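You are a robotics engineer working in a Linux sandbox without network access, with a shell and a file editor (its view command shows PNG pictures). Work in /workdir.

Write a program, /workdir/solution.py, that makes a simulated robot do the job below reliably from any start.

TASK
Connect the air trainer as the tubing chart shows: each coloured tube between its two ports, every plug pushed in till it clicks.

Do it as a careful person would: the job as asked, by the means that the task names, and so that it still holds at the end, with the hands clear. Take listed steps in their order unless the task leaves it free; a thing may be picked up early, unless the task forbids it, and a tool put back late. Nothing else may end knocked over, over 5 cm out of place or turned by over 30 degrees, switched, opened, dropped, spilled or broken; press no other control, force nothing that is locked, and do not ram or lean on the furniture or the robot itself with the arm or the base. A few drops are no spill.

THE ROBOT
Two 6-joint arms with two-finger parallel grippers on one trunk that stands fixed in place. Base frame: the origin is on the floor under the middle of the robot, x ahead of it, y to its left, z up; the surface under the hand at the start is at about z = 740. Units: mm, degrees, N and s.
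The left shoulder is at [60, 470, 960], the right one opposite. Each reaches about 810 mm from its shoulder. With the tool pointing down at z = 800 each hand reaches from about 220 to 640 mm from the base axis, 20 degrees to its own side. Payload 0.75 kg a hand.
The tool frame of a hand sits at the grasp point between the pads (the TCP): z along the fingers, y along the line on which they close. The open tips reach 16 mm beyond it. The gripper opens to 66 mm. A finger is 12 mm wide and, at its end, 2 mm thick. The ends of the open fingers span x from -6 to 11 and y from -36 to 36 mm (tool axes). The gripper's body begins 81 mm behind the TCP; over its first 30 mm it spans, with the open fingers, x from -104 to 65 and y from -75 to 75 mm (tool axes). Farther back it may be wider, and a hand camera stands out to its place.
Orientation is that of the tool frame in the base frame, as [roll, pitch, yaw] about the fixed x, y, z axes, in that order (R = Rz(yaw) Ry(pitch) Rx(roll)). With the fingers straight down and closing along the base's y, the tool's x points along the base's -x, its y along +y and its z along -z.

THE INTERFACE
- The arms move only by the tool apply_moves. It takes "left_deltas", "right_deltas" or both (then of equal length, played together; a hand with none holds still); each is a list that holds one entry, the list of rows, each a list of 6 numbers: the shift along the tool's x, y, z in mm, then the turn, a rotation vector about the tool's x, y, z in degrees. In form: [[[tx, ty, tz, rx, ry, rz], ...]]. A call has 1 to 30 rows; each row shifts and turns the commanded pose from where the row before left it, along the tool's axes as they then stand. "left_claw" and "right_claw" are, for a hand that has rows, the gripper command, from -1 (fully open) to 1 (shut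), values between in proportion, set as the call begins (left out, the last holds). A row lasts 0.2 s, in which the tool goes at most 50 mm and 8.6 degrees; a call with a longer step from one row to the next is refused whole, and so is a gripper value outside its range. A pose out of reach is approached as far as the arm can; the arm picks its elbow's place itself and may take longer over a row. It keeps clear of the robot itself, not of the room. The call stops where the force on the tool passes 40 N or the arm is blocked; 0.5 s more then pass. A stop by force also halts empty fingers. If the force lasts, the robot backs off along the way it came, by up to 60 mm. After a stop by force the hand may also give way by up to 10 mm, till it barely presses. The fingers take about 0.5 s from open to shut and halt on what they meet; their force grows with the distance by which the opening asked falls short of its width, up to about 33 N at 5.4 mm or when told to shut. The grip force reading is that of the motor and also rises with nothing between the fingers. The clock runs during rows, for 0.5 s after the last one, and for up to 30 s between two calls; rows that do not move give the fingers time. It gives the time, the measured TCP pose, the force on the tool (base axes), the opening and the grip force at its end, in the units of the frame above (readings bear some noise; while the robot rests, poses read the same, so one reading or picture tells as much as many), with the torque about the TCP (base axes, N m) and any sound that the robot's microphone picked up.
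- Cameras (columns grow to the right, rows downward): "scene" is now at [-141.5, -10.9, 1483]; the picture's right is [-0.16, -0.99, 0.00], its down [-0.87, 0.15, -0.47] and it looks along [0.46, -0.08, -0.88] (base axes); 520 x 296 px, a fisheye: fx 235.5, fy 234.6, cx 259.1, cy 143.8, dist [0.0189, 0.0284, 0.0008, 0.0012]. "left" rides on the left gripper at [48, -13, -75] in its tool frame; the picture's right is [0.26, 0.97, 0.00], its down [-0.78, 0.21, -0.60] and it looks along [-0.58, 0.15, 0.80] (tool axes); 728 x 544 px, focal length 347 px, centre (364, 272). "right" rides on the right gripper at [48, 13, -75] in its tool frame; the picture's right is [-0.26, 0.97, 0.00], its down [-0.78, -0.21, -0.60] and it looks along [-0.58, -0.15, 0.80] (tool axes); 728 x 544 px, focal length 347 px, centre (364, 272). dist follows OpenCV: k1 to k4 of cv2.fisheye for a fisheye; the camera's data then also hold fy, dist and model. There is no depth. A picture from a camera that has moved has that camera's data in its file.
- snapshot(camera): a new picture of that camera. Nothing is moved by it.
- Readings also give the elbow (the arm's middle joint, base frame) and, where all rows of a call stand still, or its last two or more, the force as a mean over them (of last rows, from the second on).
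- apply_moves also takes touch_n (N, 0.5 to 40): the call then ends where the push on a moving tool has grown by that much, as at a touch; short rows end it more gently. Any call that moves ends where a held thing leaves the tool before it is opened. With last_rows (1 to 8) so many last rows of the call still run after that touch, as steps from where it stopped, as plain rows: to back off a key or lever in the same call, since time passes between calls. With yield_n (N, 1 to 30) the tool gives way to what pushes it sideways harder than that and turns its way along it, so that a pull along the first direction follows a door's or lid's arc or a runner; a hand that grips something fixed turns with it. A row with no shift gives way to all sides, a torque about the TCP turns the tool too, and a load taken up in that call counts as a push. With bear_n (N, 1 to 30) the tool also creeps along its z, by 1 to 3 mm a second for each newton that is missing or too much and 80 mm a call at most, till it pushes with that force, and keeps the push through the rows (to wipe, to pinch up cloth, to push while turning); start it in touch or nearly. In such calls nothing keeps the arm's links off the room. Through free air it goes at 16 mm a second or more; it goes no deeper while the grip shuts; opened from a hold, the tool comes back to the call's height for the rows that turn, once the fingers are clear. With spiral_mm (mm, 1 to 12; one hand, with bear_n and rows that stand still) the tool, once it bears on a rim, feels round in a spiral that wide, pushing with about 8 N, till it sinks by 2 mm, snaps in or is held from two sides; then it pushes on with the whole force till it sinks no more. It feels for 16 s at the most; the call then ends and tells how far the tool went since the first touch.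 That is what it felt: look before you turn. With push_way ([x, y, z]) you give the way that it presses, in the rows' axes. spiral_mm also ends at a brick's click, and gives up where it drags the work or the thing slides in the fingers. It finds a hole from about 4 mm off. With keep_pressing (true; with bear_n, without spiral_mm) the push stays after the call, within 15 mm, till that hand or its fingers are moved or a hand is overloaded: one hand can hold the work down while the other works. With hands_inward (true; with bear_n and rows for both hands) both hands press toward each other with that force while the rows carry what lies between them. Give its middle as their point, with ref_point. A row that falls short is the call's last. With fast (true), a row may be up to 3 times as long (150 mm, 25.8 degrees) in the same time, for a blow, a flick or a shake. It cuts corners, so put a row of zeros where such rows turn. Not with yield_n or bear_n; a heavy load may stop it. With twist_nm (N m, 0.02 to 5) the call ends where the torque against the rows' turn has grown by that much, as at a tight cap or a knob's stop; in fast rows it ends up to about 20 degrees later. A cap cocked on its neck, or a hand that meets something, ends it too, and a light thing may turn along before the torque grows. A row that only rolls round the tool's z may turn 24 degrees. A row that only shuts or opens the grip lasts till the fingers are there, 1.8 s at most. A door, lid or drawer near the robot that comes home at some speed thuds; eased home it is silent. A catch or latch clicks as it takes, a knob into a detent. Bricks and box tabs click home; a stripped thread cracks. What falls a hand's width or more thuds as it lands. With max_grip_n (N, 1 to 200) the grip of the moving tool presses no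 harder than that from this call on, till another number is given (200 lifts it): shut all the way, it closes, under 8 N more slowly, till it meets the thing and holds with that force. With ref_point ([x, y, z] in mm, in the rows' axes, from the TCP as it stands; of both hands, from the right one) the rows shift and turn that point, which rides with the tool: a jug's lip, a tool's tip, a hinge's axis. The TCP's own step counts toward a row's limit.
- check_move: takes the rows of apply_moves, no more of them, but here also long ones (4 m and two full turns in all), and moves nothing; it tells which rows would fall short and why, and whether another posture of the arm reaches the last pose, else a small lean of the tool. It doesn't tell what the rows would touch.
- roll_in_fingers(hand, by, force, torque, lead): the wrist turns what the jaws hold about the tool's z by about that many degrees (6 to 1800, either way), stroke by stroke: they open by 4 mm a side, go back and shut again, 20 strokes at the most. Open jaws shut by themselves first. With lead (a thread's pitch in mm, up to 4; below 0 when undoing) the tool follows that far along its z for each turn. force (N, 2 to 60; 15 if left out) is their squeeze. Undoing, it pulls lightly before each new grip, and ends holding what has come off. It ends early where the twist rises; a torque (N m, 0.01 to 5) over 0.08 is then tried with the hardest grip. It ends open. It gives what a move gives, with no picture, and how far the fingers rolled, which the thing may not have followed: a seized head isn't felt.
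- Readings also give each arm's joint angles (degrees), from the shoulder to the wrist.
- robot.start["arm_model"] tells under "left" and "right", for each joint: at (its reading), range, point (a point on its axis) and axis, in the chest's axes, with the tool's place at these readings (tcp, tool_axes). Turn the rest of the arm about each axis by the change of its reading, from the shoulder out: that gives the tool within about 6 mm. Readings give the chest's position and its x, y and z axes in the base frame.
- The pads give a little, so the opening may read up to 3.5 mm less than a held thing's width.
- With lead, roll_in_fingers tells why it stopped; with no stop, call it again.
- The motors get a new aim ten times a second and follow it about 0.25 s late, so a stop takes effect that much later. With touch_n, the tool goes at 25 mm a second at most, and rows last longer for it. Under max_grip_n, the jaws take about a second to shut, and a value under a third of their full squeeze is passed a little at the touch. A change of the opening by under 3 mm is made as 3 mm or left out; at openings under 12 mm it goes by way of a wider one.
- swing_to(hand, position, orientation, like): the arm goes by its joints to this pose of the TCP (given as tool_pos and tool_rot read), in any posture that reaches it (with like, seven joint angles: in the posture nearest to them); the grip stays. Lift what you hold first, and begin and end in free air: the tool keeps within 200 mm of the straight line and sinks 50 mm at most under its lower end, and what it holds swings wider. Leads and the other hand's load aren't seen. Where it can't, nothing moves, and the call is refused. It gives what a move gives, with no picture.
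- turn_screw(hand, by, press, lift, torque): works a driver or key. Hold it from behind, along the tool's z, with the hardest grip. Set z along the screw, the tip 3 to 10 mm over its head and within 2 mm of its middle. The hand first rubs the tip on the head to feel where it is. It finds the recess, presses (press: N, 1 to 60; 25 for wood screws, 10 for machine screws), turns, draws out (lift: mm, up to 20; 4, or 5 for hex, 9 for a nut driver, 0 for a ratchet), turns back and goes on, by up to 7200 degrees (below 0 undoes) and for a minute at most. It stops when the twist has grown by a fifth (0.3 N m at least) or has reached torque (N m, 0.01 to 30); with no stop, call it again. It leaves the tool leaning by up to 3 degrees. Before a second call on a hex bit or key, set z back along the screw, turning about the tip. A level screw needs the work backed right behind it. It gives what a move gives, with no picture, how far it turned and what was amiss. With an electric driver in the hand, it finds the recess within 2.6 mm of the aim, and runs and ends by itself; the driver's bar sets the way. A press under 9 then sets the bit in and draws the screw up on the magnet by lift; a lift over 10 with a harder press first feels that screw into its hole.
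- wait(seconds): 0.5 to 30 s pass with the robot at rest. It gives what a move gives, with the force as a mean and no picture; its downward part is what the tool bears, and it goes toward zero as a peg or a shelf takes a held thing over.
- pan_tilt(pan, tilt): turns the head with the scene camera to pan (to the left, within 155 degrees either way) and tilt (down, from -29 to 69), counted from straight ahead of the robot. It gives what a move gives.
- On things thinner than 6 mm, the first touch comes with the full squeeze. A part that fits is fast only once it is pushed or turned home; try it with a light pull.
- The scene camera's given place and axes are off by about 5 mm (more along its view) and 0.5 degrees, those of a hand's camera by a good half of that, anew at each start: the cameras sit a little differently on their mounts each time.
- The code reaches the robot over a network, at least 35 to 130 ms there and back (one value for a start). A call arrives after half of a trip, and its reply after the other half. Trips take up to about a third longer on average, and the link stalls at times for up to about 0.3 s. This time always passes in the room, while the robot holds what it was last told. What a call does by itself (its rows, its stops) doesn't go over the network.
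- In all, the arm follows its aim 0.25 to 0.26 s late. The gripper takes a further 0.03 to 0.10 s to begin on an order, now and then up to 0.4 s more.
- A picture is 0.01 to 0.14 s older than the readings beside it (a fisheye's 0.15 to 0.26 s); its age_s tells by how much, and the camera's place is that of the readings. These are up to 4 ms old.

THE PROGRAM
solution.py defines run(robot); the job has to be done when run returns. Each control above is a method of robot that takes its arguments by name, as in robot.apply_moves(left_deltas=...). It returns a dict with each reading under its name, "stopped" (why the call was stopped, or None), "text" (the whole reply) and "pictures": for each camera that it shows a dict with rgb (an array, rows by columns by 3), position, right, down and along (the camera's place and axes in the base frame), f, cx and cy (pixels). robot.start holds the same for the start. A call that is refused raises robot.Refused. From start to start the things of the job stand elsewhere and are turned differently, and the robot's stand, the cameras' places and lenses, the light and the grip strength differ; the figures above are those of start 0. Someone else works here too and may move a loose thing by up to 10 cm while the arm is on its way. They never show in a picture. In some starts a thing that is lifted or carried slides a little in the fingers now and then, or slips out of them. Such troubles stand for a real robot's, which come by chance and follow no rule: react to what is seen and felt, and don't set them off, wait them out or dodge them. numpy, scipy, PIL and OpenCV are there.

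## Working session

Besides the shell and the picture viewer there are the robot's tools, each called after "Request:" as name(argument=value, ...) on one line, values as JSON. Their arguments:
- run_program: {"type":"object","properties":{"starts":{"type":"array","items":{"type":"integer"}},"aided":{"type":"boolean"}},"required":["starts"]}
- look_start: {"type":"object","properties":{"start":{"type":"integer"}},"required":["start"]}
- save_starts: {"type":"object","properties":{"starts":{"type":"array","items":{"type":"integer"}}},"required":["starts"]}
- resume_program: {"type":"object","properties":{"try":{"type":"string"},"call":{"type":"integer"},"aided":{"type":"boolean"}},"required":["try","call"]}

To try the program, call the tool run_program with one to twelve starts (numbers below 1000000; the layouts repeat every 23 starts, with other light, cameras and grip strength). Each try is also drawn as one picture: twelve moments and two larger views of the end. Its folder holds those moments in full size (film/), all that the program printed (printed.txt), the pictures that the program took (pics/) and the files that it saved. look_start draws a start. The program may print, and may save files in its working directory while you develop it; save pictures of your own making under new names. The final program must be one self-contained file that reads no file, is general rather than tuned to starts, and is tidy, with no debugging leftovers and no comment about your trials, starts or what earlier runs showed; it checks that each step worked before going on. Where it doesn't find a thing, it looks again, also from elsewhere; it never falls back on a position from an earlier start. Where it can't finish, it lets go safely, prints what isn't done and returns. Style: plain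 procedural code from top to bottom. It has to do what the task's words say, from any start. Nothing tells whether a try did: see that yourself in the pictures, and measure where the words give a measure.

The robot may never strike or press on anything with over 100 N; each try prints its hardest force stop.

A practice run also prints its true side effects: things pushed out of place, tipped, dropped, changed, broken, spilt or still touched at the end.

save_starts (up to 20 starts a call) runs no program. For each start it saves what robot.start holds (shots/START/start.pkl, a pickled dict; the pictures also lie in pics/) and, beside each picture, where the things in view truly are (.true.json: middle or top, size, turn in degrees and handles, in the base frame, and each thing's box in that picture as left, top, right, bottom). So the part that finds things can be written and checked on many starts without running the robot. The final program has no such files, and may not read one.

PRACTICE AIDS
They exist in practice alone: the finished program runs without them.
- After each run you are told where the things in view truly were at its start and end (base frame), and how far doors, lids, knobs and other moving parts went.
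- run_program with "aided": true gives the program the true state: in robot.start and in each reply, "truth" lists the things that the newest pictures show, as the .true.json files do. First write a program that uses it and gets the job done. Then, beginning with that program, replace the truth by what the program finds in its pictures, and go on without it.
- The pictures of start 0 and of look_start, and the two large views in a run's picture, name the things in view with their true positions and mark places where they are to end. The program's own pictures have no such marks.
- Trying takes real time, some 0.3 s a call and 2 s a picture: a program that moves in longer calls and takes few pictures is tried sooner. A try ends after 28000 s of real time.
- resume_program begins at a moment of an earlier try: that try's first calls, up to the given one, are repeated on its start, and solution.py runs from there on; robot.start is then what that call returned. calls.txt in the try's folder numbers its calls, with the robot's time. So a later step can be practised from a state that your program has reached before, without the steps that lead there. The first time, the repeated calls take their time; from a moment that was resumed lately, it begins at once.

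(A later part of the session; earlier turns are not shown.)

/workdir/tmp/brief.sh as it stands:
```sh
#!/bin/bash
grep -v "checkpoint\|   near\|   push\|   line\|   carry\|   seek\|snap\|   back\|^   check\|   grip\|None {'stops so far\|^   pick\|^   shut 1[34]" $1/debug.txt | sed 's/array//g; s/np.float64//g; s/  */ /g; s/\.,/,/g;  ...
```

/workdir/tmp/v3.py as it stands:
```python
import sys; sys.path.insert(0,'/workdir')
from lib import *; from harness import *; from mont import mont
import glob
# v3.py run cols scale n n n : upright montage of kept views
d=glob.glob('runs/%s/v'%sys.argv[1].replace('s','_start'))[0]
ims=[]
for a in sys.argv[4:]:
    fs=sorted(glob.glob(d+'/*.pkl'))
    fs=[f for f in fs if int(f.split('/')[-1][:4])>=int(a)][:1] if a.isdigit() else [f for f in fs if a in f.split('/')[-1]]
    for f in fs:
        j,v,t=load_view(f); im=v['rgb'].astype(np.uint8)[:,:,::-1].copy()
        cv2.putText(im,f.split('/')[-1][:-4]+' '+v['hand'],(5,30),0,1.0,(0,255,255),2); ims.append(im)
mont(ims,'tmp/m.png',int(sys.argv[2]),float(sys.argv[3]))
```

View /workdir/runs/040_start50/film.png

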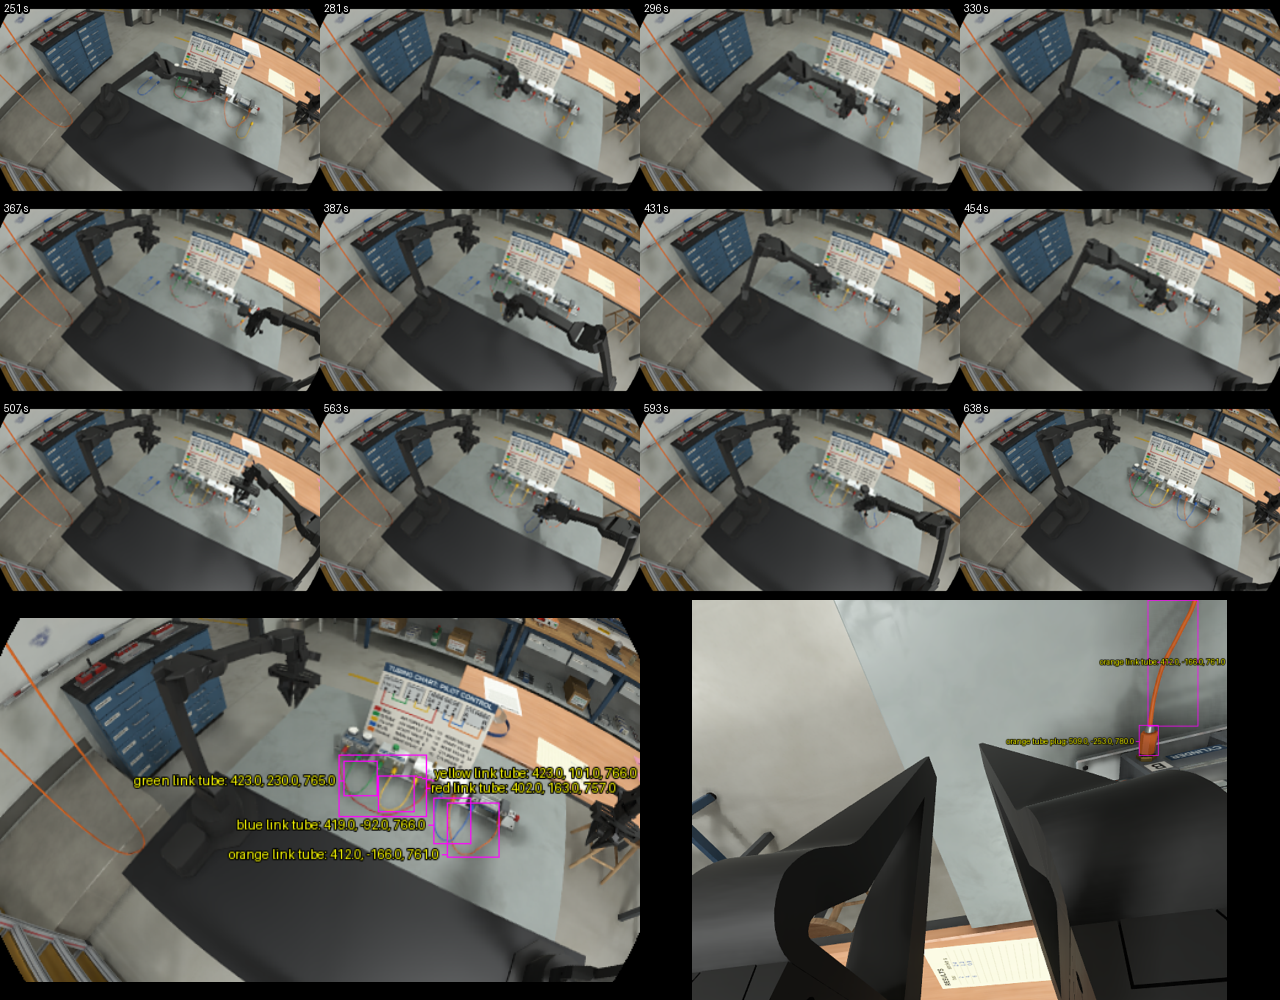

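Request:
run_program(starts=[46,47,48,49,51,52,53,54,55,56,57,73])

```text
start 46: the program ran to its end; ended at 616 s after 484 calls; force stops 0; side effects: none; picture: runs/041_start46/film.png
truly, at the start (base frame, mm): red link tube middle [329.0, 30.0, 743.0]; red tube plug middle [478.0, 41.0, 747.0], turned -116.0 degrees; red tube plug middle [412.0, -94.0, 747.0], turned -116.0 degrees; green link tube middle [380.0, 177.0, 743.0]; green tube plug middle [474.0, 191.0, 747.0], turned -103.0 degrees; green tube plug middle [459.0, 124.0, 747.0], turned -102.0 degrees; yellow link tube middle [259.0, -236.0, 745.0]; yellow tube plug middle [351.0, -213.0, 748.0], turned -97.0 degrees; yellow tube plug middle [344.0, -279.0, 748.0], turned -96.0 degrees; blue link tube middle [309.0, 319.0, 743.0]; blue tube plug middle [409.0, 313.0, 747.0], turned -113.0 degrees; blue tube plug middle [382.0, 251.0, 747.0], turned -113.0 degrees; orange link tube middle [326.0, -229.0, 743.0]; orange tube plug middle [405.0, -149.0, 747.0], turned -62.0 degrees; orange tube plug middle [436.0, -209.0, 747.0], turned -62.0 degrees; start valve button middle [567.0, 63.0, 830.0], slid to -0.0 (shut 0.0, open 5.0)
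truly, at the end (base frame, mm): red link tube middle [403.0, 66.0, 756.0]; red tube plug middle [509.0, 222.0, 780.0], turned -90.0 degrees; green link tube middle [422.0, 129.0, 766.0]; green tube plug middle [509.0, 168.0, 780.0], turned -91.0 degrees; green tube plug middle [509.0, 88.0, 780.0], turned -90.0 degrees; yellow link tube middle [424.0, -2.0, 762.0]; yellow tube plug middle [510.0, 37.0, 780.0], turned -90.0 degrees; yellow tube plug middle [509.0, -41.0, 780.0], turned -90.0 degrees; blue link tube middle [418.0, -190.0, 773.0]; blue tube plug middle [509.0, -247.0, 780.0], turned -90.0 degrees; orange link tube middle [412.0, -265.0, 761.0]; orange tube plug middle [509.0, -179.0, 780.0], turned -91.0 degrees; orange tube plug middle [509.0, -353.0, 780.0], turned -90.0 degrees
truly, parts that move: start valve button slides from 0 (shut) to 5 (open) mm: -0 at the start, -0 to -0 on the way, -0 at the end
FILLED 10  {'FAILED pinch': 1, '   shift': 3, 'SIDESTEP': 1}

start 47: the program ran to its end; ended at 620 s after 519 calls; force stops 0; side effects: none; picture: runs/041_start47/film.png
truly, at the start (base frame, mm): red link tube middle [309.0, 86.0, 743.0]; red tube plug middle [423.0, 183.0, 747.0], turned -80.0 degrees; red tube plug middle [450.0, 35.0, 747.0], turned -80.0 degrees; green link tube middle [362.0, 308.0, 745.0]; green tube plug middle [451.0, 337.0, 747.0], turned -94.0 degrees; green tube plug middle [450.0, 268.0, 747.0], turned -93.0 degrees; yellow link tube middle [295.0, -225.0, 743.0]; yellow tube plug middle [373.0, -172.0, 747.0], turned -77.0 degrees; yellow tube plug middle [389.0, -238.0, 747.0], turned -77.0 degrees; blue link tube middle [370.0, 386.0, 744.0]; blue tube plug middle [447.0,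 455.0, 747.0], turned -64.0 degrees; blue tube plug middle [463.0, 392.0, 748.0], turned -65.0 degrees; orange link tube middle [287.0, -1.0, 744.0]; orange tube plug middle [382.0, 59.0, 747.0], turned -76.0 degrees; orange tube plug middle [399.0, -7.0, 747.0], turned -75.0 degrees; start valve button middle [567.0, 213.0, 830.0], slid to -0.0 (shut 0.0, open 5.0)
truly, at the end (base frame, mm): red link tube middle [402.0, 217.0, 757.0]; red tube plug middle [509.0, 63.0, 780.0], turned -90.0 degrees; green link tube middle [422.0, 279.0, 768.0]; green tube plug middle [509.0, 318.0, 780.0], turned -90.0 degrees; green tube plug middle [509.0, 238.0, 780.0], turned -90.0 degrees; yellow link tube middle [423.0, 154.0, 788.0]; yellow tube plug middle [509.0, 109.0, 780.0], turned -90.0 degrees; yellow tube plug middle [509.0, 187.0, 780.0], turned 90.0 degrees; blue link tube middle [418.0, -38.0, 774.0]; blue tube plug middle [509.0, -97.0, 780.0], turned 90.0 degrees; blue tube plug middle [509.0, 17.0, 780.0], turned 90.0 degrees; orange link tube middle [412.0, -112.0, 765.0]; orange tube plug middle [509.0, -203.0, 780.0], turned 90.0 degrees; orange tube plug middle [509.0, -29.0, 780.0], turned 90.0 degrees; start valve button middle [567.0, 213.0, 830.0], slid to -0.0 (shut 0.0, open 5.0)
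truly, parts that move: start valve button slides from 0 (shut) to 5 (open) mm: -0 at the start, -0 to -0 on the way, -0 at the end
FILLED 10  {'   shift': 3}

start 48: the program ran to its end; ended at 584 s after 509 calls; force stops 0; side effects: none; picture: runs/041_start48/film.png
truly, at the start (base frame, mm): red link tube middle [332.0, 32.0, 743.0]; red tube plug middle [479.0, 58.0, 747.0], turned -110.0 degrees; red tube plug middle [428.0, -83.0, 747.0], turned -110.0 degrees; green link tube middle [363.0, 146.0, 743.0]; green tube plug middle [452.0, 178.0, 747.0], turned -91.0 degrees; green tube plug middle [451.0, 110.0, 747.0], turned -91.0 degrees; yellow link tube middle [322.0, -275.0, 743.0]; yellow tube plug middle [416.0, -265.0, 747.0], turned -105.0 degrees; yellow tube plug middle [399.0, -331.0, 747.0], turned -105.0 degrees; blue link tube middle [288.0, 344.0, 743.0]; blue tube plug middle [385.0, 369.0, 747.0], turned -96.0 degrees; blue tube plug middle [378.0, 301.0, 747.0], turned -96.0 degrees; orange link tube middle [290.0, -182.0, 743.0]; orange tube plug middle [392.0, -134.0, 747.0], turned -82.0 degrees; orange tube plug middle [401.0, -202.0, 747.0], turned -82.0 degrees; start valve button middle [567.0, 113.0, 830.0], slid to -0.0 (shut 0.0, open 5.0)
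truly, at the end (base frame, mm): red link tube middle [402.0, 117.0, 757.0]; red tube plug middle [509.0, 272.0, 780.0], turned -90.0 degrees; green link tube middle [422.0, 178.0, 767.0]; green tube plug middle [509.0, 218.0, 780.0], turned -90.0 degrees; green tube plug middle [509.0, 138.0, 780.0], turned -90.0 degrees; yellow link tube middle [424.0, 49.0, 761.0]; yellow tube plug middle [509.0, 87.0, 780.0], turned -90.0 degrees; yellow tube plug middle [509.0, 9.0, 780.0], turned -91.0 degrees; blue link tube middle [426.0, -141.0, 772.0]; blue tube plug middle [509.0, -197.0, 780.0], turned -90.0 degrees; orange link tube middle [412.0, -216.0, 761.0]; orange tube plug middle [509.0, -303.0, 780.0], turned -90.0 degrees
truly, parts that move: start valve button slides from 0 (shut) to 5 (open) mm: -0 at the start, -0 to -0 on the way, -0 at the end
FILLED 10  {'   shift': 3}

start 49: the program ran to its end; ended at 960 s after 828 calls; force stops 0; side effects: none; picture: runs/041_start49/film.png
truly, at the start (base frame, mm): red link tube middle [374.0, -135.0, 743.0]; red tube plug middle [449.0, -6.0, 747.0], turned -60.0 degrees; green link tube middle [372.0, 172.0, 743.0]; green tube plug middle [466.0, 184.0, 747.0], turned -104.0 degrees; green tube plug middle [450.0, 117.0, 747.0], turned -104.0 degrees; yellow link tube middle [307.0, -350.0, 743.0]; yellow tube plug middle [383.0, -293.0, 747.0], turned -74.0 degrees; yellow tube plug middle [401.0, -358.0, 747.0], turned -74.0 degrees; blue link tube middle [274.0, 235.0, 743.0]; blue tube plug middle [358.0, 289.0, 747.0], turned -77.0 degrees; blue tube plug middle [373.0, 223.0, 747.0], turned -77.0 degrees; orange link tube middle [414.0, -296.0, 743.0]; orange tube plug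 middle [509.0, -237.0, 747.0], turned -76.0 degrees; orange tube plug middle [526.0, -303.0, 747.0], turned -76.0 degrees; start valve button middle [617.0, 63.0, 830.0], slid to -0.0 (shut 0.0, open 5.0)
truly, at the end (base frame, mm): red link tube middle [454.0, 67.0, 757.0]; red tube plug middle [559.0, 222.0, 780.0], turned -90.0 degrees; green link tube middle [472.0, 128.0, 767.0]; green tube plug middle [559.0, 168.0, 780.0], turned -90.0 degrees; green tube plug middle [559.0, 88.0, 780.0], turned -90.0 degrees; yellow link tube middle [472.0, -2.0, 769.0]; yellow tube plug middle [559.0, 37.0, 780.0], turned -90.0 degrees; yellow tube plug middle [559.0, -41.0, 780.0], turned -90.0 degrees; blue link tube middle [468.0, -192.0, 772.0]; orange link tube middle [462.0, -266.0, 760.0]; orange tube plug middle [559.0, -179.0, 780.0], turned -90.0 degrees
truly, parts that move: start valve button slides from 0 (shut) to 5 (open) mm: -0 at the start, -0 to -0 on the way, -0 at the end
FILLED 10  {'FAILED missed': 6, '   shift': 5, 'back 0': 5}

start 51: the program ran to its end; ended at 588 s after 484 calls; force stops 0; side effects: none; picture: runs/041_start51/film.png
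truly, at the start (base frame, mm): red link tube middle [282.0, 11.0, 743.0]; red tube plug middle [414.0, 83.0, 747.0], turned -92.0 degrees; red tube plug middle [409.0, -74.0, 747.0], turned -92.0 degrees; green link tube middle [304.0, 224.0, 743.0]; green tube plug middle [399.0, 219.0, 747.0], turned -114.0 degrees; green tube plug middle [371.0, 157.0, 747.0], turned -114.0 degrees; yellow link tube middle [350.0, -259.0, 743.0]; yellow tube plug middle [435.0, -216.0, 747.0], turned -84.0 degrees; yellow tube plug middle [442.0, -284.0, 747.0], turned -84.0 degrees; blue link tube middle [381.0, 400.0, 743.0]; blue tube plug middle [478.0, 425.0, 747.0], turned -96.0 degrees; blue tube plug middle [471.0, 357.0, 747.0], turned -96.0 degrees; orange link tube middle [371.0, -79.0, 744.0]; orange tube plug middle [470.0, -31.0, 747.0], turned -84.0 degrees; orange tube plug middle [482.0, -97.0, 747.0], turned -83.0 degrees; start valve button middle [567.0, 213.0, 830.0], slid to -0.0 (shut 0.0, open 5.0)
truly, at the end (base frame, mm): red link tube middle [403.0, 217.0, 757.0]; red tube plug middle [509.0, 63.0, 780.0], turned -90.0 degrees; green link tube middle [422.0, 278.0, 768.0]; green tube plug middle [509.0, 318.0, 780.0], turned -90.0 degrees; green tube plug middle [509.0, 238.0, 780.0], turned -90.0 degrees; yellow link tube middle [423.0, 147.0, 766.0]; yellow tube plug middle [509.0, 187.0, 780.0], turned -90.0 degrees; yellow tube plug middle [509.0, 109.0, 780.0], turned -90.0 degrees; blue link tube middle [420.0, -39.0, 764.0]; blue tube plug middle [509.0, 17.0, 780.0], turned -90.0 degrees; blue tube plug middle [509.0, -97.0, 780.0], turned -90.0 degrees; orange link tube middle [412.0, -115.0, 761.0]; orange tube plug middle [509.0,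 -29.0, 780.0], turned -90.0 degrees; orange tube plug middle [509.0, -203.0, 780.0], turned -90.0 degrees; start valve button middle [567.0, 213.0, 830.0], slid to -0.0 (shut 0.0, open 5.0)
truly, parts that move: start valve button slides from 0 (shut) to 5 (open) mm: -0 at the start, -0 to -0 on the way, -0 at the end
FILLED 10  {'   shift': 2, 'SIDESTEP': 1}

start 52: the program ran to its end; ended at 544 s after 469 calls; force stops 0; side effects: none; picture: runs/041_start52/film.png
truly, at the start (base frame, mm): red link tube middle [297.0, -66.0, 744.0]; red tube plug middle [381.0, 59.0, 748.0], turned -62.0 degrees; red tube plug middle [446.0, -72.0, 747.0], turned -66.0 degrees; green link tube middle [362.0, 52.0, 743.0]; green tube plug middle [424.0, 123.0, 747.0], turned -62.0 degrees; green tube plug middle [457.0, 64.0, 747.0], turned -62.0 degrees; yellow link tube middle [371.0, -334.0, 743.0]; yellow tube plug middle [462.0, -361.0, 747.0], turned -127.0 degrees; yellow tube plug middle [420.0, -415.0, 747.0], turned -127.0 degrees; blue link tube middle [381.0, 180.0, 743.0]; blue tube plug middle [437.0, 263.0, 747.0], turned -54.0 degrees; blue tube plug middle [477.0, 208.0, 747.0], turned -54.0 degrees; orange link tube middle [329.0, -142.0, 744.0]; orange tube plug middle [442.0, -138.0, 748.0], turned -104.0 degrees; orange tube plug middle [422.0, -202.0, 747.0], turned -105.0 degrees; start valve button middle [567.0, 63.0, 830.0], slid to -0.0 (shut 0.0, open 5.0)
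truly, at the end (base frame, mm): red link tube middle [401.0, 67.0, 759.0]; red tube plug middle [509.0, 222.0, 780.0], turned -90.0 degrees; green link tube middle [423.0, 129.0, 764.0]; green tube plug middle [509.0, 168.0, 780.0], turned -90.0 degrees; green tube plug middle [509.0, 88.0, 780.0], turned -90.0 degrees; yellow link tube middle [424.0, -5.0, 762.0]; yellow tube plug middle [509.0, 37.0, 780.0], turned -91.0 degrees; yellow tube plug middle [510.0, -41.0, 780.0], turned -90.0 degrees; blue link tube middle [420.0, -190.0, 764.0]; blue tube plug middle [510.0, -247.0, 780.0], turned -90.0 degrees; orange link tube middle [412.0, -265.0, 760.0]; orange tube plug middle [510.0, -179.0, 780.0], turned -90.0 degrees; orange tube plug middle [510.0, -353.0, 780.0], turned -90.0 degrees
truly, parts that move: start valve button slides from 0 (shut) to 5 (open) mm: -0 at the start, -0 to -0 on the way, -0 at the end
FILLED 10  {'   shift': 2}

start 53: the program ran to its end; ended at 623 s after 507 calls; force stops 0; side effects: none; picture: runs/041_start53/film.png
truly, at the start (base frame, mm): red link tube middle [312.0, 154.0, 743.0]; red tube plug middle [461.0, 143.0, 747.0], turned -124.0 degrees; red tube plug middle [377.0, 19.0, 747.0], turned -124.0 degrees; green link tube middle [367.0, 270.0, 743.0]; green tube plug middle [459.0, 255.0, 747.0], turned -122.0 degrees; green tube plug middle [423.0, 197.0, 747.0], turned -122.0 degrees; yellow link tube middle [297.0, -110.0, 745.0]; yellow tube plug middle [395.0, -128.0, 747.0], turned -118.0 degrees; yellow tube plug middle [352.0, -182.0, 747.0], turned -119.0 degrees; blue link tube middle [247.0, 368.0, 743.0]; blue tube plug middle [346.0, 383.0, 747.0], turned -102.0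 degrees; blue tube plug middle [332.0, 316.0, 747.0], turned -102.0 degrees; orange link tube middle [356.0, -97.0, 743.0]; orange tube plug middle [463.0, -129.0, 747.0], turned -124.0 degrees; orange tube plug middle [424.0, -183.0, 747.0], turned -122.0 degrees; start valve button middle [567.0, 163.0, 830.0], slid to -0.0 (shut 0.0, open 5.0)
truly, at the end (base frame, mm): red link tube middle [402.0, 168.0, 757.0]; red tube plug middle [509.0, 322.0, 780.0], turned -90.0 degrees; red tube plug middle [509.0, 13.0, 780.0], turned -90.0 degrees; green link tube middle [425.0, 227.0, 767.0]; green tube plug middle [509.0, 268.0, 780.0], turned -90.0 degrees; green tube plug middle [509.0, 188.0, 780.0], turned -90.0 degrees; yellow link tube middle [422.0, 99.0, 768.0]; yellow tube plug middle [509.0, 137.0, 780.0], turned -90.0 degrees; yellow tube plug middle [509.0, 59.0, 780.0], turned -90.0 degrees; blue link tube middle [430.0, -82.0, 778.0]; blue tube plug middle [509.0, -147.0, 780.0], turned -90.0 degrees; blue tube plug middle [509.0, -33.0, 780.0], turned -90.0 degrees; orange link tube middle [412.0, -165.0, 761.0]; orange tube plug middle [509.0, -79.0, 780.0], turned -90.0 degrees; orange tube plug middle [510.0, -253.0, 780.0], turned -90.0 degrees
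truly, parts that move: start valve button slides from 0 (shut) to 5 (open) mm: -0 at the start, -0 to -0 on the way, -0 at the end
FILLED 10  {'   shift': 3, '   draw': 1}

start 54: the program ran to its end; ended at 660 s after 540 calls; force stops 0; side effects: none; picture: runs/041_start54/film.png
truly, at the start (base frame, mm): red link tube middle [325.0, 167.0, 743.0]; red tube plug middle [449.0, 251.0, 747.0], turned -86.0 degrees; red tube plug middle [459.0, 101.0, 747.0], turned -86.0 degrees; green link tube middle [276.0, 241.0, 744.0]; green tube plug middle [367.0, 268.0, 747.0], turned -53.0 degrees; yellow link tube middle [386.0, -185.0, 743.0]; yellow tube plug middle [472.0, -145.0, 747.0], turned -86.0 degrees; yellow tube plug middle [476.0, -213.0, 747.0], turned -86.0 degrees; blue link tube middle [410.0, 586.0, 743.0]; blue tube plug middle [505.0, 554.0, 747.0], turned -129.0 degrees; blue tube plug middle [463.0, 501.0, 747.0], turned -129.0 degrees; orange link tube middle [305.0, 5.0, 743.0]; orange tube plug middle [415.0, 27.0, 747.0], turned -96.0 degrees; orange tube plug middle [408.0, -40.0, 747.0], turned -96.0 degrees; start valve button middle [567.0, 263.0, 830.0], slid to -0.0 (shut 0.0, open 5.0)
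truly, at the end (base frame, mm): red link tube middle [403.0, 269.0, 757.0]; red tube plug middle [509.0, 113.0, 780.0], turned -90.0 degrees; green link tube middle [422.0, 330.0, 767.0]; green tube plug middle [509.0, 368.0, 780.0], turned -90.0 degrees; green tube plug middle [509.0, 288.0, 780.0], turned -90.0 degrees; yellow link tube middle [422.0, 198.0, 769.0]; yellow tube plug middle [509.0, 237.0, 780.0], turned -90.0 degrees; yellow tube plug middle [509.0, 159.0, 780.0], turned -90.0 degrees; blue link tube middle [418.0, 12.0, 770.0]; blue tube plug middle [509.0, 67.0, 780.0], turned -90.0 degrees; blue tube plug middle [509.0, -47.0, 780.0], turned -90.0 degrees; orange link tube middle [412.0, -65.0, 760.0]; orange tube plug middle [509.0, 21.0, 780.0], turned -90.0 degrees
truly, parts that move: start valve button slides from 0 (shut) to 5 (open) mm: -0 at the start, -0 to -0 on the way, -0 at the end
FILLED 10  {'FAILED stuck': 1, '   shift': 2, '   draw': 2}

start 55: the program ran to its end; ended at 567 s after 482 calls; force stops 0; side effects: none; picture: runs/041_start55/film.png
truly, at the start (base frame, mm): red link tube middle [325.0, 43.0, 743.0]; red tube plug middle [422.0, 158.0, 747.0], turned -70.0 degrees; red tube plug middle [473.0, 16.0, 747.0], turned -70.0 degrees; green link tube middle [297.0, 282.0, 743.0]; green tube plug middle [391.0, 292.0, 747.0], turned -105.0 degrees; green tube plug middle [374.0, 226.0, 747.0], turned -105.0 degrees; yellow link tube middle [358.0, -189.0, 743.0]; yellow tube plug middle [446.0, -155.0, 748.0], turned -90.0 degrees; blue link tube middle [425.0, 402.0, 743.0]; blue tube plug middle [525.0, 395.0, 747.0], turned -74.0 degrees; orange link tube middle [413.0, -135.0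, 743.0]; orange tube plug middle [487.0, -107.0, 747.0], turned -57.0 degrees; orange tube plug middle [524.0, -164.0, 747.0], turned -57.0 degrees; start valve button middle [617.0, 213.0, 830.0], slid to -0.0 (shut 0.0, open 5.0)
truly, at the end (base frame, mm): red link tube middle [453.0, 217.0, 757.0]; red tube plug middle [559.0, 372.0, 780.0], turned -90.0 degrees; red tube plug middle [559.0, 63.0, 780.0], turned -90.0 degrees; green link tube middle [472.0, 278.0, 767.0]; green tube plug middle [559.0, 318.0, 780.0], turned -90.0 degrees; green tube plug middle [559.0, 238.0, 780.0], turned -90.0 degrees; yellow link tube middle [472.0, 149.0, 768.0]; yellow tube plug middle [559.0, 187.0, 780.0], turned -90.0 degrees; yellow tube plug middle [559.0, 109.0, 780.0], turned -90.0 degrees; blue link tube middle [469.0, -40.0, 767.0]; blue tube plug middle [559.0, 17.0, 780.0], turned -90.0 degrees; blue tube plug middle [559.0, -97.0, 780.0], turned -90.0 degrees; orange link tube middle [477.0, -93.0, 762.0]; orange tube plug middle [559.0, -29.0, 780.0], turned -90.0 degrees
truly, parts that move: start valve button slides from 0 (shut) to 5 (open) mm: -0 at the start, -0 to -0 on the way, -0 at the end
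FILLED 10  {'   shift': 2}

start 56: the program ran to its end; ended at 928 s after 750 calls; force stops 0; side effects: none; picture: runs/041_start56/film.png
truly, at the start (base frame, mm): red link tube middle [319.0, -60.0, 743.0]; red tube plug middle [423.0, 48.0, 747.0], turned -74.0 degrees; red tube plug middle [464.0, -96.0, 747.0], turned -74.0 degrees; green link tube middle [274.0, 126.0, 743.0]; green tube plug middle [369.0, 123.0, 747.0], turned -113.0 degrees; green tube plug middle [342.0, 60.0, 747.0], turned -113.0 degrees; yellow link tube middle [351.0, -302.0, 743.0]; yellow tube plug middle [435.0, -258.0, 747.0], turned -83.0 degrees; blue link tube middle [344.0, 357.0, 743.0]; blue tube plug middle [443.0, 363.0, 747.0], turned -106.0 degrees; blue tube plug middle [424.0, 298.0, 747.0], turned -106.0 degrees; orange link tube middle [280.0, -113.0, 744.0]; orange tube plug middle [390.0, -91.0, 747.0], turned -95.0 degrees; orange tube plug middle [382.0, -158.0, 747.0], turned -97.0 degrees; start valve button middle [567.0, 113.0, 830.0], slid to -0.0 (shut 0.0, open 5.0); tubing chart middle [730.0, -7.0, 873.0], turned -92.0 degrees
truly, at the end (base frame, mm): red link tube middle [403.0, 118.0, 755.0]; red tube plug middle [509.0, 272.0, 780.0], turned -90.0 degrees; green link tube middle [422.0, 178.0, 768.0]; green tube plug middle [509.0, 218.0, 780.0], turned -90.0 degrees; green tube plug middle [509.0, 138.0, 780.0], turned -90.0 degrees; yellow link tube middle [424.0, 44.0, 764.0]; yellow tube plug middle [509.0, 87.0, 780.0], turned -90.0 degrees; yellow tube plug middle [509.0, 9.0, 780.0], turned -90.0 degrees; blue link tube middle [416.0, -144.0, 778.0]; blue tube plug middle [503.0, -197.0, 780.0], turned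 -90.0 degrees; orange link tube middle [412.0, -216.0, 759.0]; orange tube plug middle [509.0, -303.0, 780.0], turned -90.0 degrees
truly, parts that move: start valve button slides from 0 (shut) to 5 (open) mm: -0 at the start, -0 to -0 on the way, -0 at the end
FILLED 10  {'FAILED missed': 1, '   shift': 3, 'SNAG': 1, 'back 0': 1, '   draw': 2}

start 57: the program ran to its end; ended at 709 s after 589 calls; force stops 0; side effects: none; picture: runs/041_start57/film.png
truly, at the start (base frame, mm): red link tube middle [299.0, 29.0, 743.0]; red tube plug middle [383.0, 153.0, 747.0], turned -64.0 degrees; red tube plug middle [448.0, 17.0, 747.0], turned -64.0 degrees; green link tube middle [333.0, 252.0, 743.0]; green tube plug middle [416.0, 297.0, 747.0], turned -83.0 degrees; green tube plug middle [425.0, 230.0, 747.0], turned -83.0 degrees; yellow link tube middle [311.0, -236.0, 743.0]; yellow tube plug middle [405.0, -248.0, 747.0], turned -118.0 degrees; yellow tube plug middle [373.0, -308.0, 747.0], turned -118.0 degrees; blue link tube middle [310.0, 412.0, 743.0]; blue tube plug middle [410.0, 407.0, 747.0], turned -113.0 degrees; blue tube plug middle [384.0, 344.0, 747.0], turned -113.0 degrees; orange link tube middle [363.0, -130.0, 743.0]; orange tube plug middle [446.0, -55.0, 747.0], turned -65.0 degrees; orange tube plug middle [474.0, -117.0, 747.0], turned -65.0 degrees; start valve button middle [567.0, 163.0, 830.0], slid to -0.0 (shut 0.0, open 5.0)
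truly, at the end (base frame, mm): red link tube middle [403.0, 167.0, 756.0]; red tube plug middle [509.0, 322.0, 780.0], turned -89.0 degrees; red tube plug middle [509.0, 13.0, 780.0], turned -91.0 degrees; green link tube middle [422.0, 228.0, 768.0]; green tube plug middle [509.0, 268.0, 780.0], turned -90.0 degrees; green tube plug middle [509.0, 188.0, 780.0], turned -90.0 degrees; yellow link tube middle [423.0, 96.0, 764.0]; yellow tube plug middle [509.0, 137.0, 780.0], turned -90.0 degrees; yellow tube plug middle [509.0, 59.0, 780.0], turned -90.0 degrees; blue link tube middle [419.0, -90.0, 765.0]; blue tube plug middle [509.0, -33.0, 780.0], turned -90.0 degrees; blue tube plug middle [509.0, -147.0, 780.0], turned -90.0 degrees; orange link tube middle [412.0, -166.0, 761.0]; orange tube plug middle [509.0, -79.0, 780.0], turned -90.0 degrees; orange tube plug middle [509.0, -253.0, 780.0], turned -90.0 degrees
truly, parts that move: start valve button slides from 0 (shut) to 5 (open) mm: -0 at the start, -0 to -0 on the way, -0 at the end
FILLED 10  {'FAILED stuck': 1, 'FAILED missed': 2, '   shift': 3, 'NOT SEATED': 1, 'back 0': 2}

start 73: the program ran to its end; ended at 770 s after 684 calls; force stops 0; side effects: none; picture: runs/041_start73/film.png
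truly, at the start (base frame, mm): red link tube middle [329.0, 142.0, 744.0]; red tube plug middle [479.0, 153.0, 747.0], turned -117.0 degrees; red tube plug middle [411.0, 18.0, 747.0], turned -114.0 degrees; green link tube middle [307.0, 94.0, 745.0]; green tube plug middle [378.0, 164.0, 747.0], turned -63.0 degrees; green tube plug middle [399.0, 92.0, 748.0], turned -68.0 degrees; yellow link tube middle [367.0, -252.0, 743.0]; yellow tube plug middle [460.0, -235.0, 747.0], turned -100.0 degrees; yellow tube plug middle [447.0, -302.0, 747.0], turned -100.0 degrees; blue link tube middle [335.0, 433.0, 743.0]; blue tube plug middle [433.0, 452.0, 747.0], turned -99.0 degrees; blue tube plug middle [422.0, 385.0, 747.0], turned -99.0 degrees; orange link tube middle [299.0, -169.0, 743.0]; orange tube plug middle [382.0, -94.0, 747.0], turned -65.0 degrees; orange tube plug middle [410.0, -155.0, 747.0], turned -65.0 degrees; start valve button middle [567.0, 163.0, 830.0], slid to -0.0 (shut 0.0, open 5.0)
truly, at the end (base frame, mm): red link tube middle [403.0, 163.0, 757.0]; red tube plug middle [509.0, 322.0, 780.0], turned -90.0 degrees; red tube plug middle [509.0, 13.0, 780.0], turned -90.0 degrees; green link tube middle [423.0, 231.0, 765.0]; green tube plug middle [509.0, 268.0, 780.0], turned -90.0 degrees; green tube plug middle [509.0, 188.0, 780.0], turned -90.0 degrees; yellow link tube middle [423.0, 99.0, 766.0]; yellow tube plug middle [509.0, 137.0, 780.0], turned -90.0 degrees; yellow tube plug middle [509.0, 59.0, 780.0], turned -90.0 degrees; blue link tube middle [432.0, -97.0, 769.0]; blue tube plug middle [509.0, -147.0, 780.0], turned -90.0 degrees; blue tube plug middle [509.0, -33.0, 780.0], turned -90.0 degrees; orange link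 tube middle [412.0, -165.0, 761.0]; orange tube plug middle [510.0, -79.0, 780.0], turned -90.0 degrees; orange tube plug middle [510.0, -253.0, 780.0], turned -90.0 degrees
truly, parts that move: start valve button slides from 0 (shut) to 5 (open) mm: -0 at the start, -0 to -0 on the way, -0 at the end
FILLED 10  {'FAILED missed': 2, '   shift': 3, 'back 0': 2, '   draw': 2}
```

```bash
cd /workdir && tmp/brief.sh runs/041_start56; tail -60 runs/041_start56/debug.txt | cut -c1-150 | sed 's/  */ /g'
```

```text
trainer [523.1 109.4 779.5] -0.2185772587710468
green call 45 [[370, 121, 747], -23, 1, [343, 58, 746], -23, 2] [False, 0.3, 1, 'left', 21]
green call 83 [[353, 65, 747], -87, 2] [False, 0.0, 2, 'left', 21]
orange call 122 [[ 382, -160, 751], -7, 9, [391, -94, 751], -7, 7] [False, 0.2, 9, 'right', 21]
orange call 160 [[ 395, -103, 747], 63, 7] [False, 0.3, 7, 'right', 21]
red call 197 [[423, 44, 747], 16, 0, [ 465, -100, 748], 21, 5] [False, 0.0, 0, 'left', 21]
red call 238 [[462, -92, 749], -55, 5] [False, 1.7, 5, 'right', 21]
yellow call 271 [[ 435, -261, 752], 7, 3, [ 442, -329, 749], 6, 4] [False, 24.5, 4, 'right', 13]
 traced 47 plans 4 crossing 4
 shift right whole 136 [ 299.7 -308.1 742.2] 93 -3 cost 0.1 to [452.5 44.7 739.2]
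 aside [-1. , -0.1, -0. ], 1.0
 shut 2.4 miss [-0.5 0.3 0.6 -0. -0. -0. ]
yellow call 302 [[423, -4, 746], -16, 4, [418, 93, 748], 5, 3] [False, 1.3, 4, 'left', 28]
yellow call 340 [[423, 100, 749], 38, 3] [False, 0.0, 3, 'left', 21]
blue call 372 [[425, 296, 749], -17, 8, [444, 361, 752], -17, 6] []
 traced 47 plans 4 crossing 0
 shift left whole 136 [288.5 358.2 742.2] 277 -7 cost 0.4 to [437.7 -83.2 739.2]
 aside [ 1. , 0.1, -0. ], 3.0
 shut 3.0 miss [ 0.8 -0.4 2.4 -0.1 -0.1 -0.2]
blue call 407 [[399, -83, 748], 39, 8, [432, -79, 748], -17, 6] [False, 0.1, 8, 'right', 21]
blue call 497 [[536, 881, 746], -5, 6] []
 traced 1 plans 0 crossing 0
 traced 1 plans 0 crossing 0
 traced 1 plans 0 crossing 0
 traced 1 plans 0 crossing 0
 draw right 192 [ 473.5 -103.5 759.2] 152 cost -24.0 to [ 335.5 -199.6 15. ]
 aside [-4.2, -7.9, -0. ], 45.0
 shut 2.2 miss [-0.6 0.9 0.9 -0.4 0.3 0.1]
 haul [ 422.3 -138.3 793.8] lag 8.6 [ 8.8 1.5 -1.8]
 haul [ 407.3 -148.3 789.8] lag 14.6 [12.3 0.8 -2.2]
 SNAG
blue call 584 [[559, 879, 745], -174, 6] []
 traced 1 plans 0 crossing 0
 traced 1 plans 0 crossing 0
 traced 1 plans 0 crossing 0
 traced 1 plans 0 crossing 0
 draw right 168 [ 429.6 -116.1 759.2] 2 cost -21.0 to [ 359.5 -199.7 15. ]
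 aside [ 0. , -0.5, -0. ], 27.0
 shut 1.9 miss [ 0.3 0.7 1.2 -0.1 0. 0.1]
 haul [ 386.5 -172.3 775.3] lag 12.2 [ 3.3 2.3 -2.2]
blue call 624 [[ 443, -247, 747], -122, 6] []
 traced 21 plans 2 crossing 0
 shift right near 64 [ 427.9 -175.4 742.2] 311 94 cost 0.1 to [437.7 -86.2 739.2]
 aside [-1.9, -1.6, 0. ], 37.0
 shut 1.9 miss [ 0. 0.2 0.1 0.1 -0. -0.1]
blue call 650 [[ 425, -142, 747], -14, 6] [False, 0.0, 6, 'right', 21]
 FAILED missed
blue call 697 [[425, -87, 750], -1, 6] [False, 0.8, 6, 'right', 28]
All five tubes are connected.
checkpoint c621 at call 621
blue call 624 [(array([ 443., -247., 747.]), -122, 6)] []
 traced 21 plans 2 crossing 0
 shift right near 64 [ 427.9 -175.4 742.2] 311 94 cost 0.1 to [437.7 -86.2 739.2]
 aside (array([-1.9, -1.6, 0. ]), np.float64(37.0))
 shut 1.9 miss [ 0. 0.2 0.1 0.1 -0. -0.1]
checkpoint c647 at call 647
blue call 650 [(array([ 425., -142., 747.]), -14, 6)] [(False, np.float64(0.0), 6, 'right', 21)]
 pick right [ 424.3 -141.9 747.9] -14 change [-0.2 0.4 0.8 0. 0. -0.1] match 1.00
 shut 14.0 miss [ 1.7 1.6 2.7 0.4 -0.5 -0.1]
 grip [ 2.1 -0.4 -5.1 -0.6 -3.1 -0.1]
 line -38 True grip change [-0.6 0.1 0.4 0.2 -3.4 -0.4] tip [-39. -0.9 -3.3]
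 line -24 True grip change [-0.4 -0. 0.5 -0.1 0.2 -0.3] tip [-24.5 -0.8 -4.1]
 near -2.5 [-1.6 1.9 1.5] [-5.4 -3.9 0.6]
 near 2.5 [ 1.1 0.3 -0.3] [-5.4 -4. 0.5]
 seek 2.0 [4.8 0.4 0.4] [-3.8 0.4 -3.2]
 push 10.0 [0. 0.] [6.6 0.4 2. ] [-12.2 -3.6 -3.7] [ 0. -0.6 0.4] 0
 push 14.0 [0. 0.] [8.2 1. 1.5] [-17.5 -2.9 -1.1] [-0.1 -0.5 0.4] 0
 push 18.0 [0. 0.] [9. 1.2 1.6] [-28.7 -8.9 0.9] [-0.2 -0.2 0.2] 0
 push 22.0 [0. 0.] [17.9 0.9 3.6] [-21. -3.7 -2. ] [ 0.9 -1.3 -0. ] 0
 push 22.0 [0. 0.] [25.7 1.3 5.2] [-30.3 -10. 0.3] [ 0.5 -1.1 0.3] 0
 back 0 [24.7 0.3 5.3] [-1.9 -2.2 -1.9]
 back 3 [23.2 0.4 4.2] [6.3 1.3 2.2]
 back 5 [23. 0.1 3.9] [10.5 4.1 4.8]
 back 7 [22.9 0.1 3.9] [11.1 3.4 4.4]
 back 9 [16.7 0.3 2.2] [ 1.7 -4.2 1.9]
 back 12 [-22. 23.4 -13.6] [ 3.3 3. -0.6]
 check [6] {5: 14.1, 6: 0.0, 7: 14.3}
 FAILED missed
checkpoint c695 at call 695
blue call 697 [(array([425., -87., 750.]), -1, 6)] [(False, np.float64(0.8), 6, 'right', 28)]
 pick right [424.9 -87.2 749.2] -1 change [-0.2 0.1 -1.2 0. 0. -0. ] match 1.00
 shut 14.6 miss [-0.8 -0.8 0.8 -0.2 0.2 0.1]
 grip [ 2.8 -0.3 -2.6 4.3 -0.8 0.4]
 line -38 True grip change [ 0.2 -0.2 -0.3 4.9 -1.4 -0.5] tip [-40. -0.2 -3.4]
 line -24 True grip change [ 0. -0. -0.1 3.6 -0.4 0.4] tip [-24. 0.6 -4. ]
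 near -2.5 [-2.6 1.2 -1.1] [-4.9 -6.3 1.5]
 near 2.5 [ 2.6 0.4 -0.6] [-5.2 -5.4 1.7]
 seek 2.0 [6. 0.1 0.4] [-7.6 -2.9 -4.1]
 push 10.0 [0. 0.] [6.4 0.5 0.4] [-15.9 -7. -3.2] [-0.1 -0.1 0.5] 0
 push 14.0 [0. 0.] [8.4 0.7 1. ] [-19.1 -5.8 -3.8] [ 0.1 -0.2 0.5] 0
 push 18.0 [0. 0.] [9.1 0.9 0.8] [-27.7 -10.5 -0.2] [-0.2 -0. 0.1] 0
 push 22.0 [0. 0.] [12.6 1.3 1.3] [-30.2 -9.3 -1.7] [ 0.1 -0.2 0.4] 0
 push 22.0 [0. 0.] [13.3 1.7 1.2] [-33.8 -13.8 -0.1] [ 0. -0.2 0.5] 0
 push 22.0 [0. 0.] [14.4 1.6 1.1] [-32. -12.6 0.3] [ 0. -0.2 0.4] 0
 push 22.0 [0. 0.] [15.2 1.7 1. ] [-33.1 -12.2 -0.2] [ 0.1 -0.3 0.4] 0
 push 22.0 [0. 0.] [16.1 1.6 0.7] [-32.9 -13.1 -0.2] [-0.1 -0. 0.1] 0
 push 22.0 [0. 0.] [16.3 1.6 0.7] [-32. -10.3 0.1] [-0.1 -0. 0.1] 0
 push 22.0 [1.5 0. ] [17. 1.5 -0.1] [-33.1 -12.6 -0.5] [ 0.1 -0.1 -0.1] 0
 push 22.0 [1.5 0. ] [17.2 1.4 -0.1] [-31. -7.9 -1.1] [ 0.1 -0.1 -0.1] 0
 push 22.0 [3. 0.] [17.6 1.4 -0.6] [-31.2 -11. -2.1] [ 0.5 -0.3 0.4] 0
 [call 731] snap
 push 22.0 [0. 0.] [24.1 0.8 0.4] [-17.8 7. 1.1] [ 0.9 0.1 -0.4] 1
checkpoint c734 at call 734
 check [0, 1, 2, 3] {0: 14.7, 1: 15.3, 2: 15.1, 3: 14.5, 4: None}
 check [4, 5, 6, 7] {3: 14.5, 4: 14.2, 5: 14.3, 6: 15.5, 7: 14.8, 8: 9.2}
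 check [8, 9] {8: 9.0, 9: 15.1, 7: 15.2}
 check [8] {8: 11.4, 7: 15.1}
 check [8] {8: 14.8, 7: 15.4}
All five tubes are connected.
```

```bash
cd /workdir && tmp/brief.sh runs/041_start49
```

```text
trainer [571.8 56.7 781.2] -0.9077648133528518
green call 41 [[451, 113, 747], -14, 2, [469, 180, 746], -13, 1] [False, 0.5, 2, 'left', 21]
green call 73 [[475, 181, 747], 44, 1] [False, 0.0, 1, 'left', 21]
orange call 109 [[ 506, -244, 750], 14, 7, [ 521, -309, 753], 13, 9] [False, 0.7, 7, 'right', 21]
 FAILED missed
orange call 157 [[ 520, -314, 750], -13, 9, [ 476, -182, 748], 11, 7] [False, 0.4, 9, 'right', 21]
orange call 192 [[ 479, -183, 748], 37, 7] [False, 1.0, 7, 'right', 13]
red call 229 [[448, -13, 749], 28, 0, [ 519, -146, 750], 29, 5] []
 traced 47 plans 4 crossing 0
 shift left near 64 [373.9 -51.4 744.2] -154 19 cost 2.7 to [486.8 214.4 741.2]
 aside [ 1.5, -3.1, 0. ], -3.0
 shut 2.9 miss [ 0.5 0.7 0.8 0. -0. 0. ]
red call 259 [[460, 183, 750], 40, 0, [ 528, -103, 750], -24, 5] [False, 0.0, 0, 'left', 21]
red call 295 [[ 528, -102, 749], -36, 5] [False, 5.0, 5, 'right', 21]
yellow call 326 [[ 421, -268, 749], -1, 3, [ 399, -364, 754], -11, 4] [False, 17.2, 3, 'right', 28]
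 traced 47 plans 4 crossing 0
 shift right whole 136 [ 275.4 -292.7 744.1] 73 17 cost 0.3 to [502.1 -9.6 741.1]
 aside [-1. , 0.3, -0. ], -1.0
 shut 2.6 miss [-0.4 0.2 0.3 0.1 0.1 -0.2]
yellow call 356 [[472, 16, 749], -3, 3, [472, -37, 750], 6, 4] [False, 2.9, 3, 'left', 28]
yellow call 391 [[482, -50, 749], -33, 4] [False, 7.8, 4, 'right', 28]
blue call 426 [[376, 217, 751], 12, 8, [361, 283, 750], 12, 6] []
 traced 47 plans 4 crossing 0
 shift left whole 128 [232. 200. 744] 318 -48 cost 1.9 to [ 447. -137.6 741. ]
 aside [-0.7, -0.7, 0. ], -3.0
 shut 2.3 miss [-0.5 0.3 -0.5 0.3 0.3 -0. ]
blue call 460 [[ 357, -197, 749], 26, 6, [ 392, -242, 749], -67, 8] [False, 1.7, 6, 'right', 13]
 FAILED missed
blue call 486 [[ 520, -189, 749], -72, 8, [ 485, -141, 752], -2, 6] [False, 20.0, 6, 'right', 21]
 traced 37 plans 8 crossing 0
 shift right whole 128 [ 420. -113.4 743.9] 110 -20 cost 0.9 to [ 487. -157.6 740.9]
 aside [-0.9, -0.3, 0. ], 7.0
 shut 2.0 miss [ 1.3 -0.3 -0. -0.1 -0.4 0.2]
blue call 516 [[ 355, -218, 755], -44, 8, [ 489, -158, 748], -22, 6] [False, 0.0, 8, 'right', 21]
 FAILED missed
blue call 573 [[ 510, -153, 749], 18, 6, [ 478, -253, 750], 6, 8] [False, 0.0, 6, 'right', 21]
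blue call 606 [[ 479, -249, 752], -4, 8] [False, 1.0, 8, 'right', 13]
 FAILED missed
blue call 652 [[ 478, -251, 754], -9, 8] [False, 1.2, 8, 'right', 28]
 FAILED missed
blue call 704 [[ 479, -249, 753], -6, 8] [False, 3.0, 8, 'right', 21]
 traced 47 plans 2 crossing 0
 shift right near 64 [ 406.1 -217.6 743.9] 128 7 cost 0.2 to [ 487. -254.6 740.9]
 aside [-0.8, -0.6, 0. ], 9.0
 shut 2.0 miss [ 0.1 -0.4 0.2 -0.2 -0. 0.4]
blue call 729 [[ 480, -217, 751], -9, 8] [False, 3.0, 8, 'right', 21]
 FAILED missed
blue call 786 [[ 486, -249, 753], -5, 8] [False, 0.0, 8, 'right', 21]
All five tubes are connected.
```

```bash
cd /workdir && ls runs/041_start56/v | tail -75 | tr '\n' ' '; python3 tmp/v3.py 041s56 3 0.7 $(ls runs/041_start56/v | grep check | tail -5 | cut -c1-4)
```

```text
0462_find.pkl 0464_find.pkl 0466_find.pkl 0469_find.pkl 0472_find.pkl 0475_find.pkl 0477_find.pkl 0480_find.pkl 0482_find.pkl 0485_find.pkl 0488_find.pkl 0491_find.pkl 0493_find.pkl 0495_find.pkl 0497_find.pkl 0499_trace.pkl 0501_trace.pkl 0503_trace.pkl 0505_trace.pkl 0508_trace.pkl 0510_trace.pkl 0512_trace.pkl 0514_trace.pkl 0516_pinch.pkl 0518_pinch.pkl 0535_find.pkl 0538_find.pkl 0540_find.pkl 0543_find.pkl 0545_find.pkl 0548_find.pkl 0551_find.pkl 0553_find.pkl 0556_find.pkl 0559_find.pkl 0561_find.pkl 0564_find.pkl 0567_find.pkl 0570_find.pkl 0573_find.pkl 0576_find.pkl 0579_find.pkl 0582_find.pkl 0584_find.pkl 0586_trace.pkl 0588_trace.pkl 0590_trace.pkl 0592_trace.pkl 0595_trace.pkl 0597_trace.pkl 0599_trace.pkl 0601_trace.pkl 0603_pinch.pkl 0605_pinch.pkl 0624_find.pkl 0626_trace.pkl 0630_pinch.pkl 0632_pinch.pkl 0650_find.pkl 0652_pick.pkl 0660_held.pkl 0665_line.pkl 0667_line.pkl 0688_line.pkl 0695_check.pkl 0697_find.pkl 0699_pick.pkl 0705_held.pkl 0710_line.pkl 0712_line.pkl 0738_check.pkl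 0741_check.pkl 0743_check.pkl 0745_check.pkl 0747_check.pkl 
```

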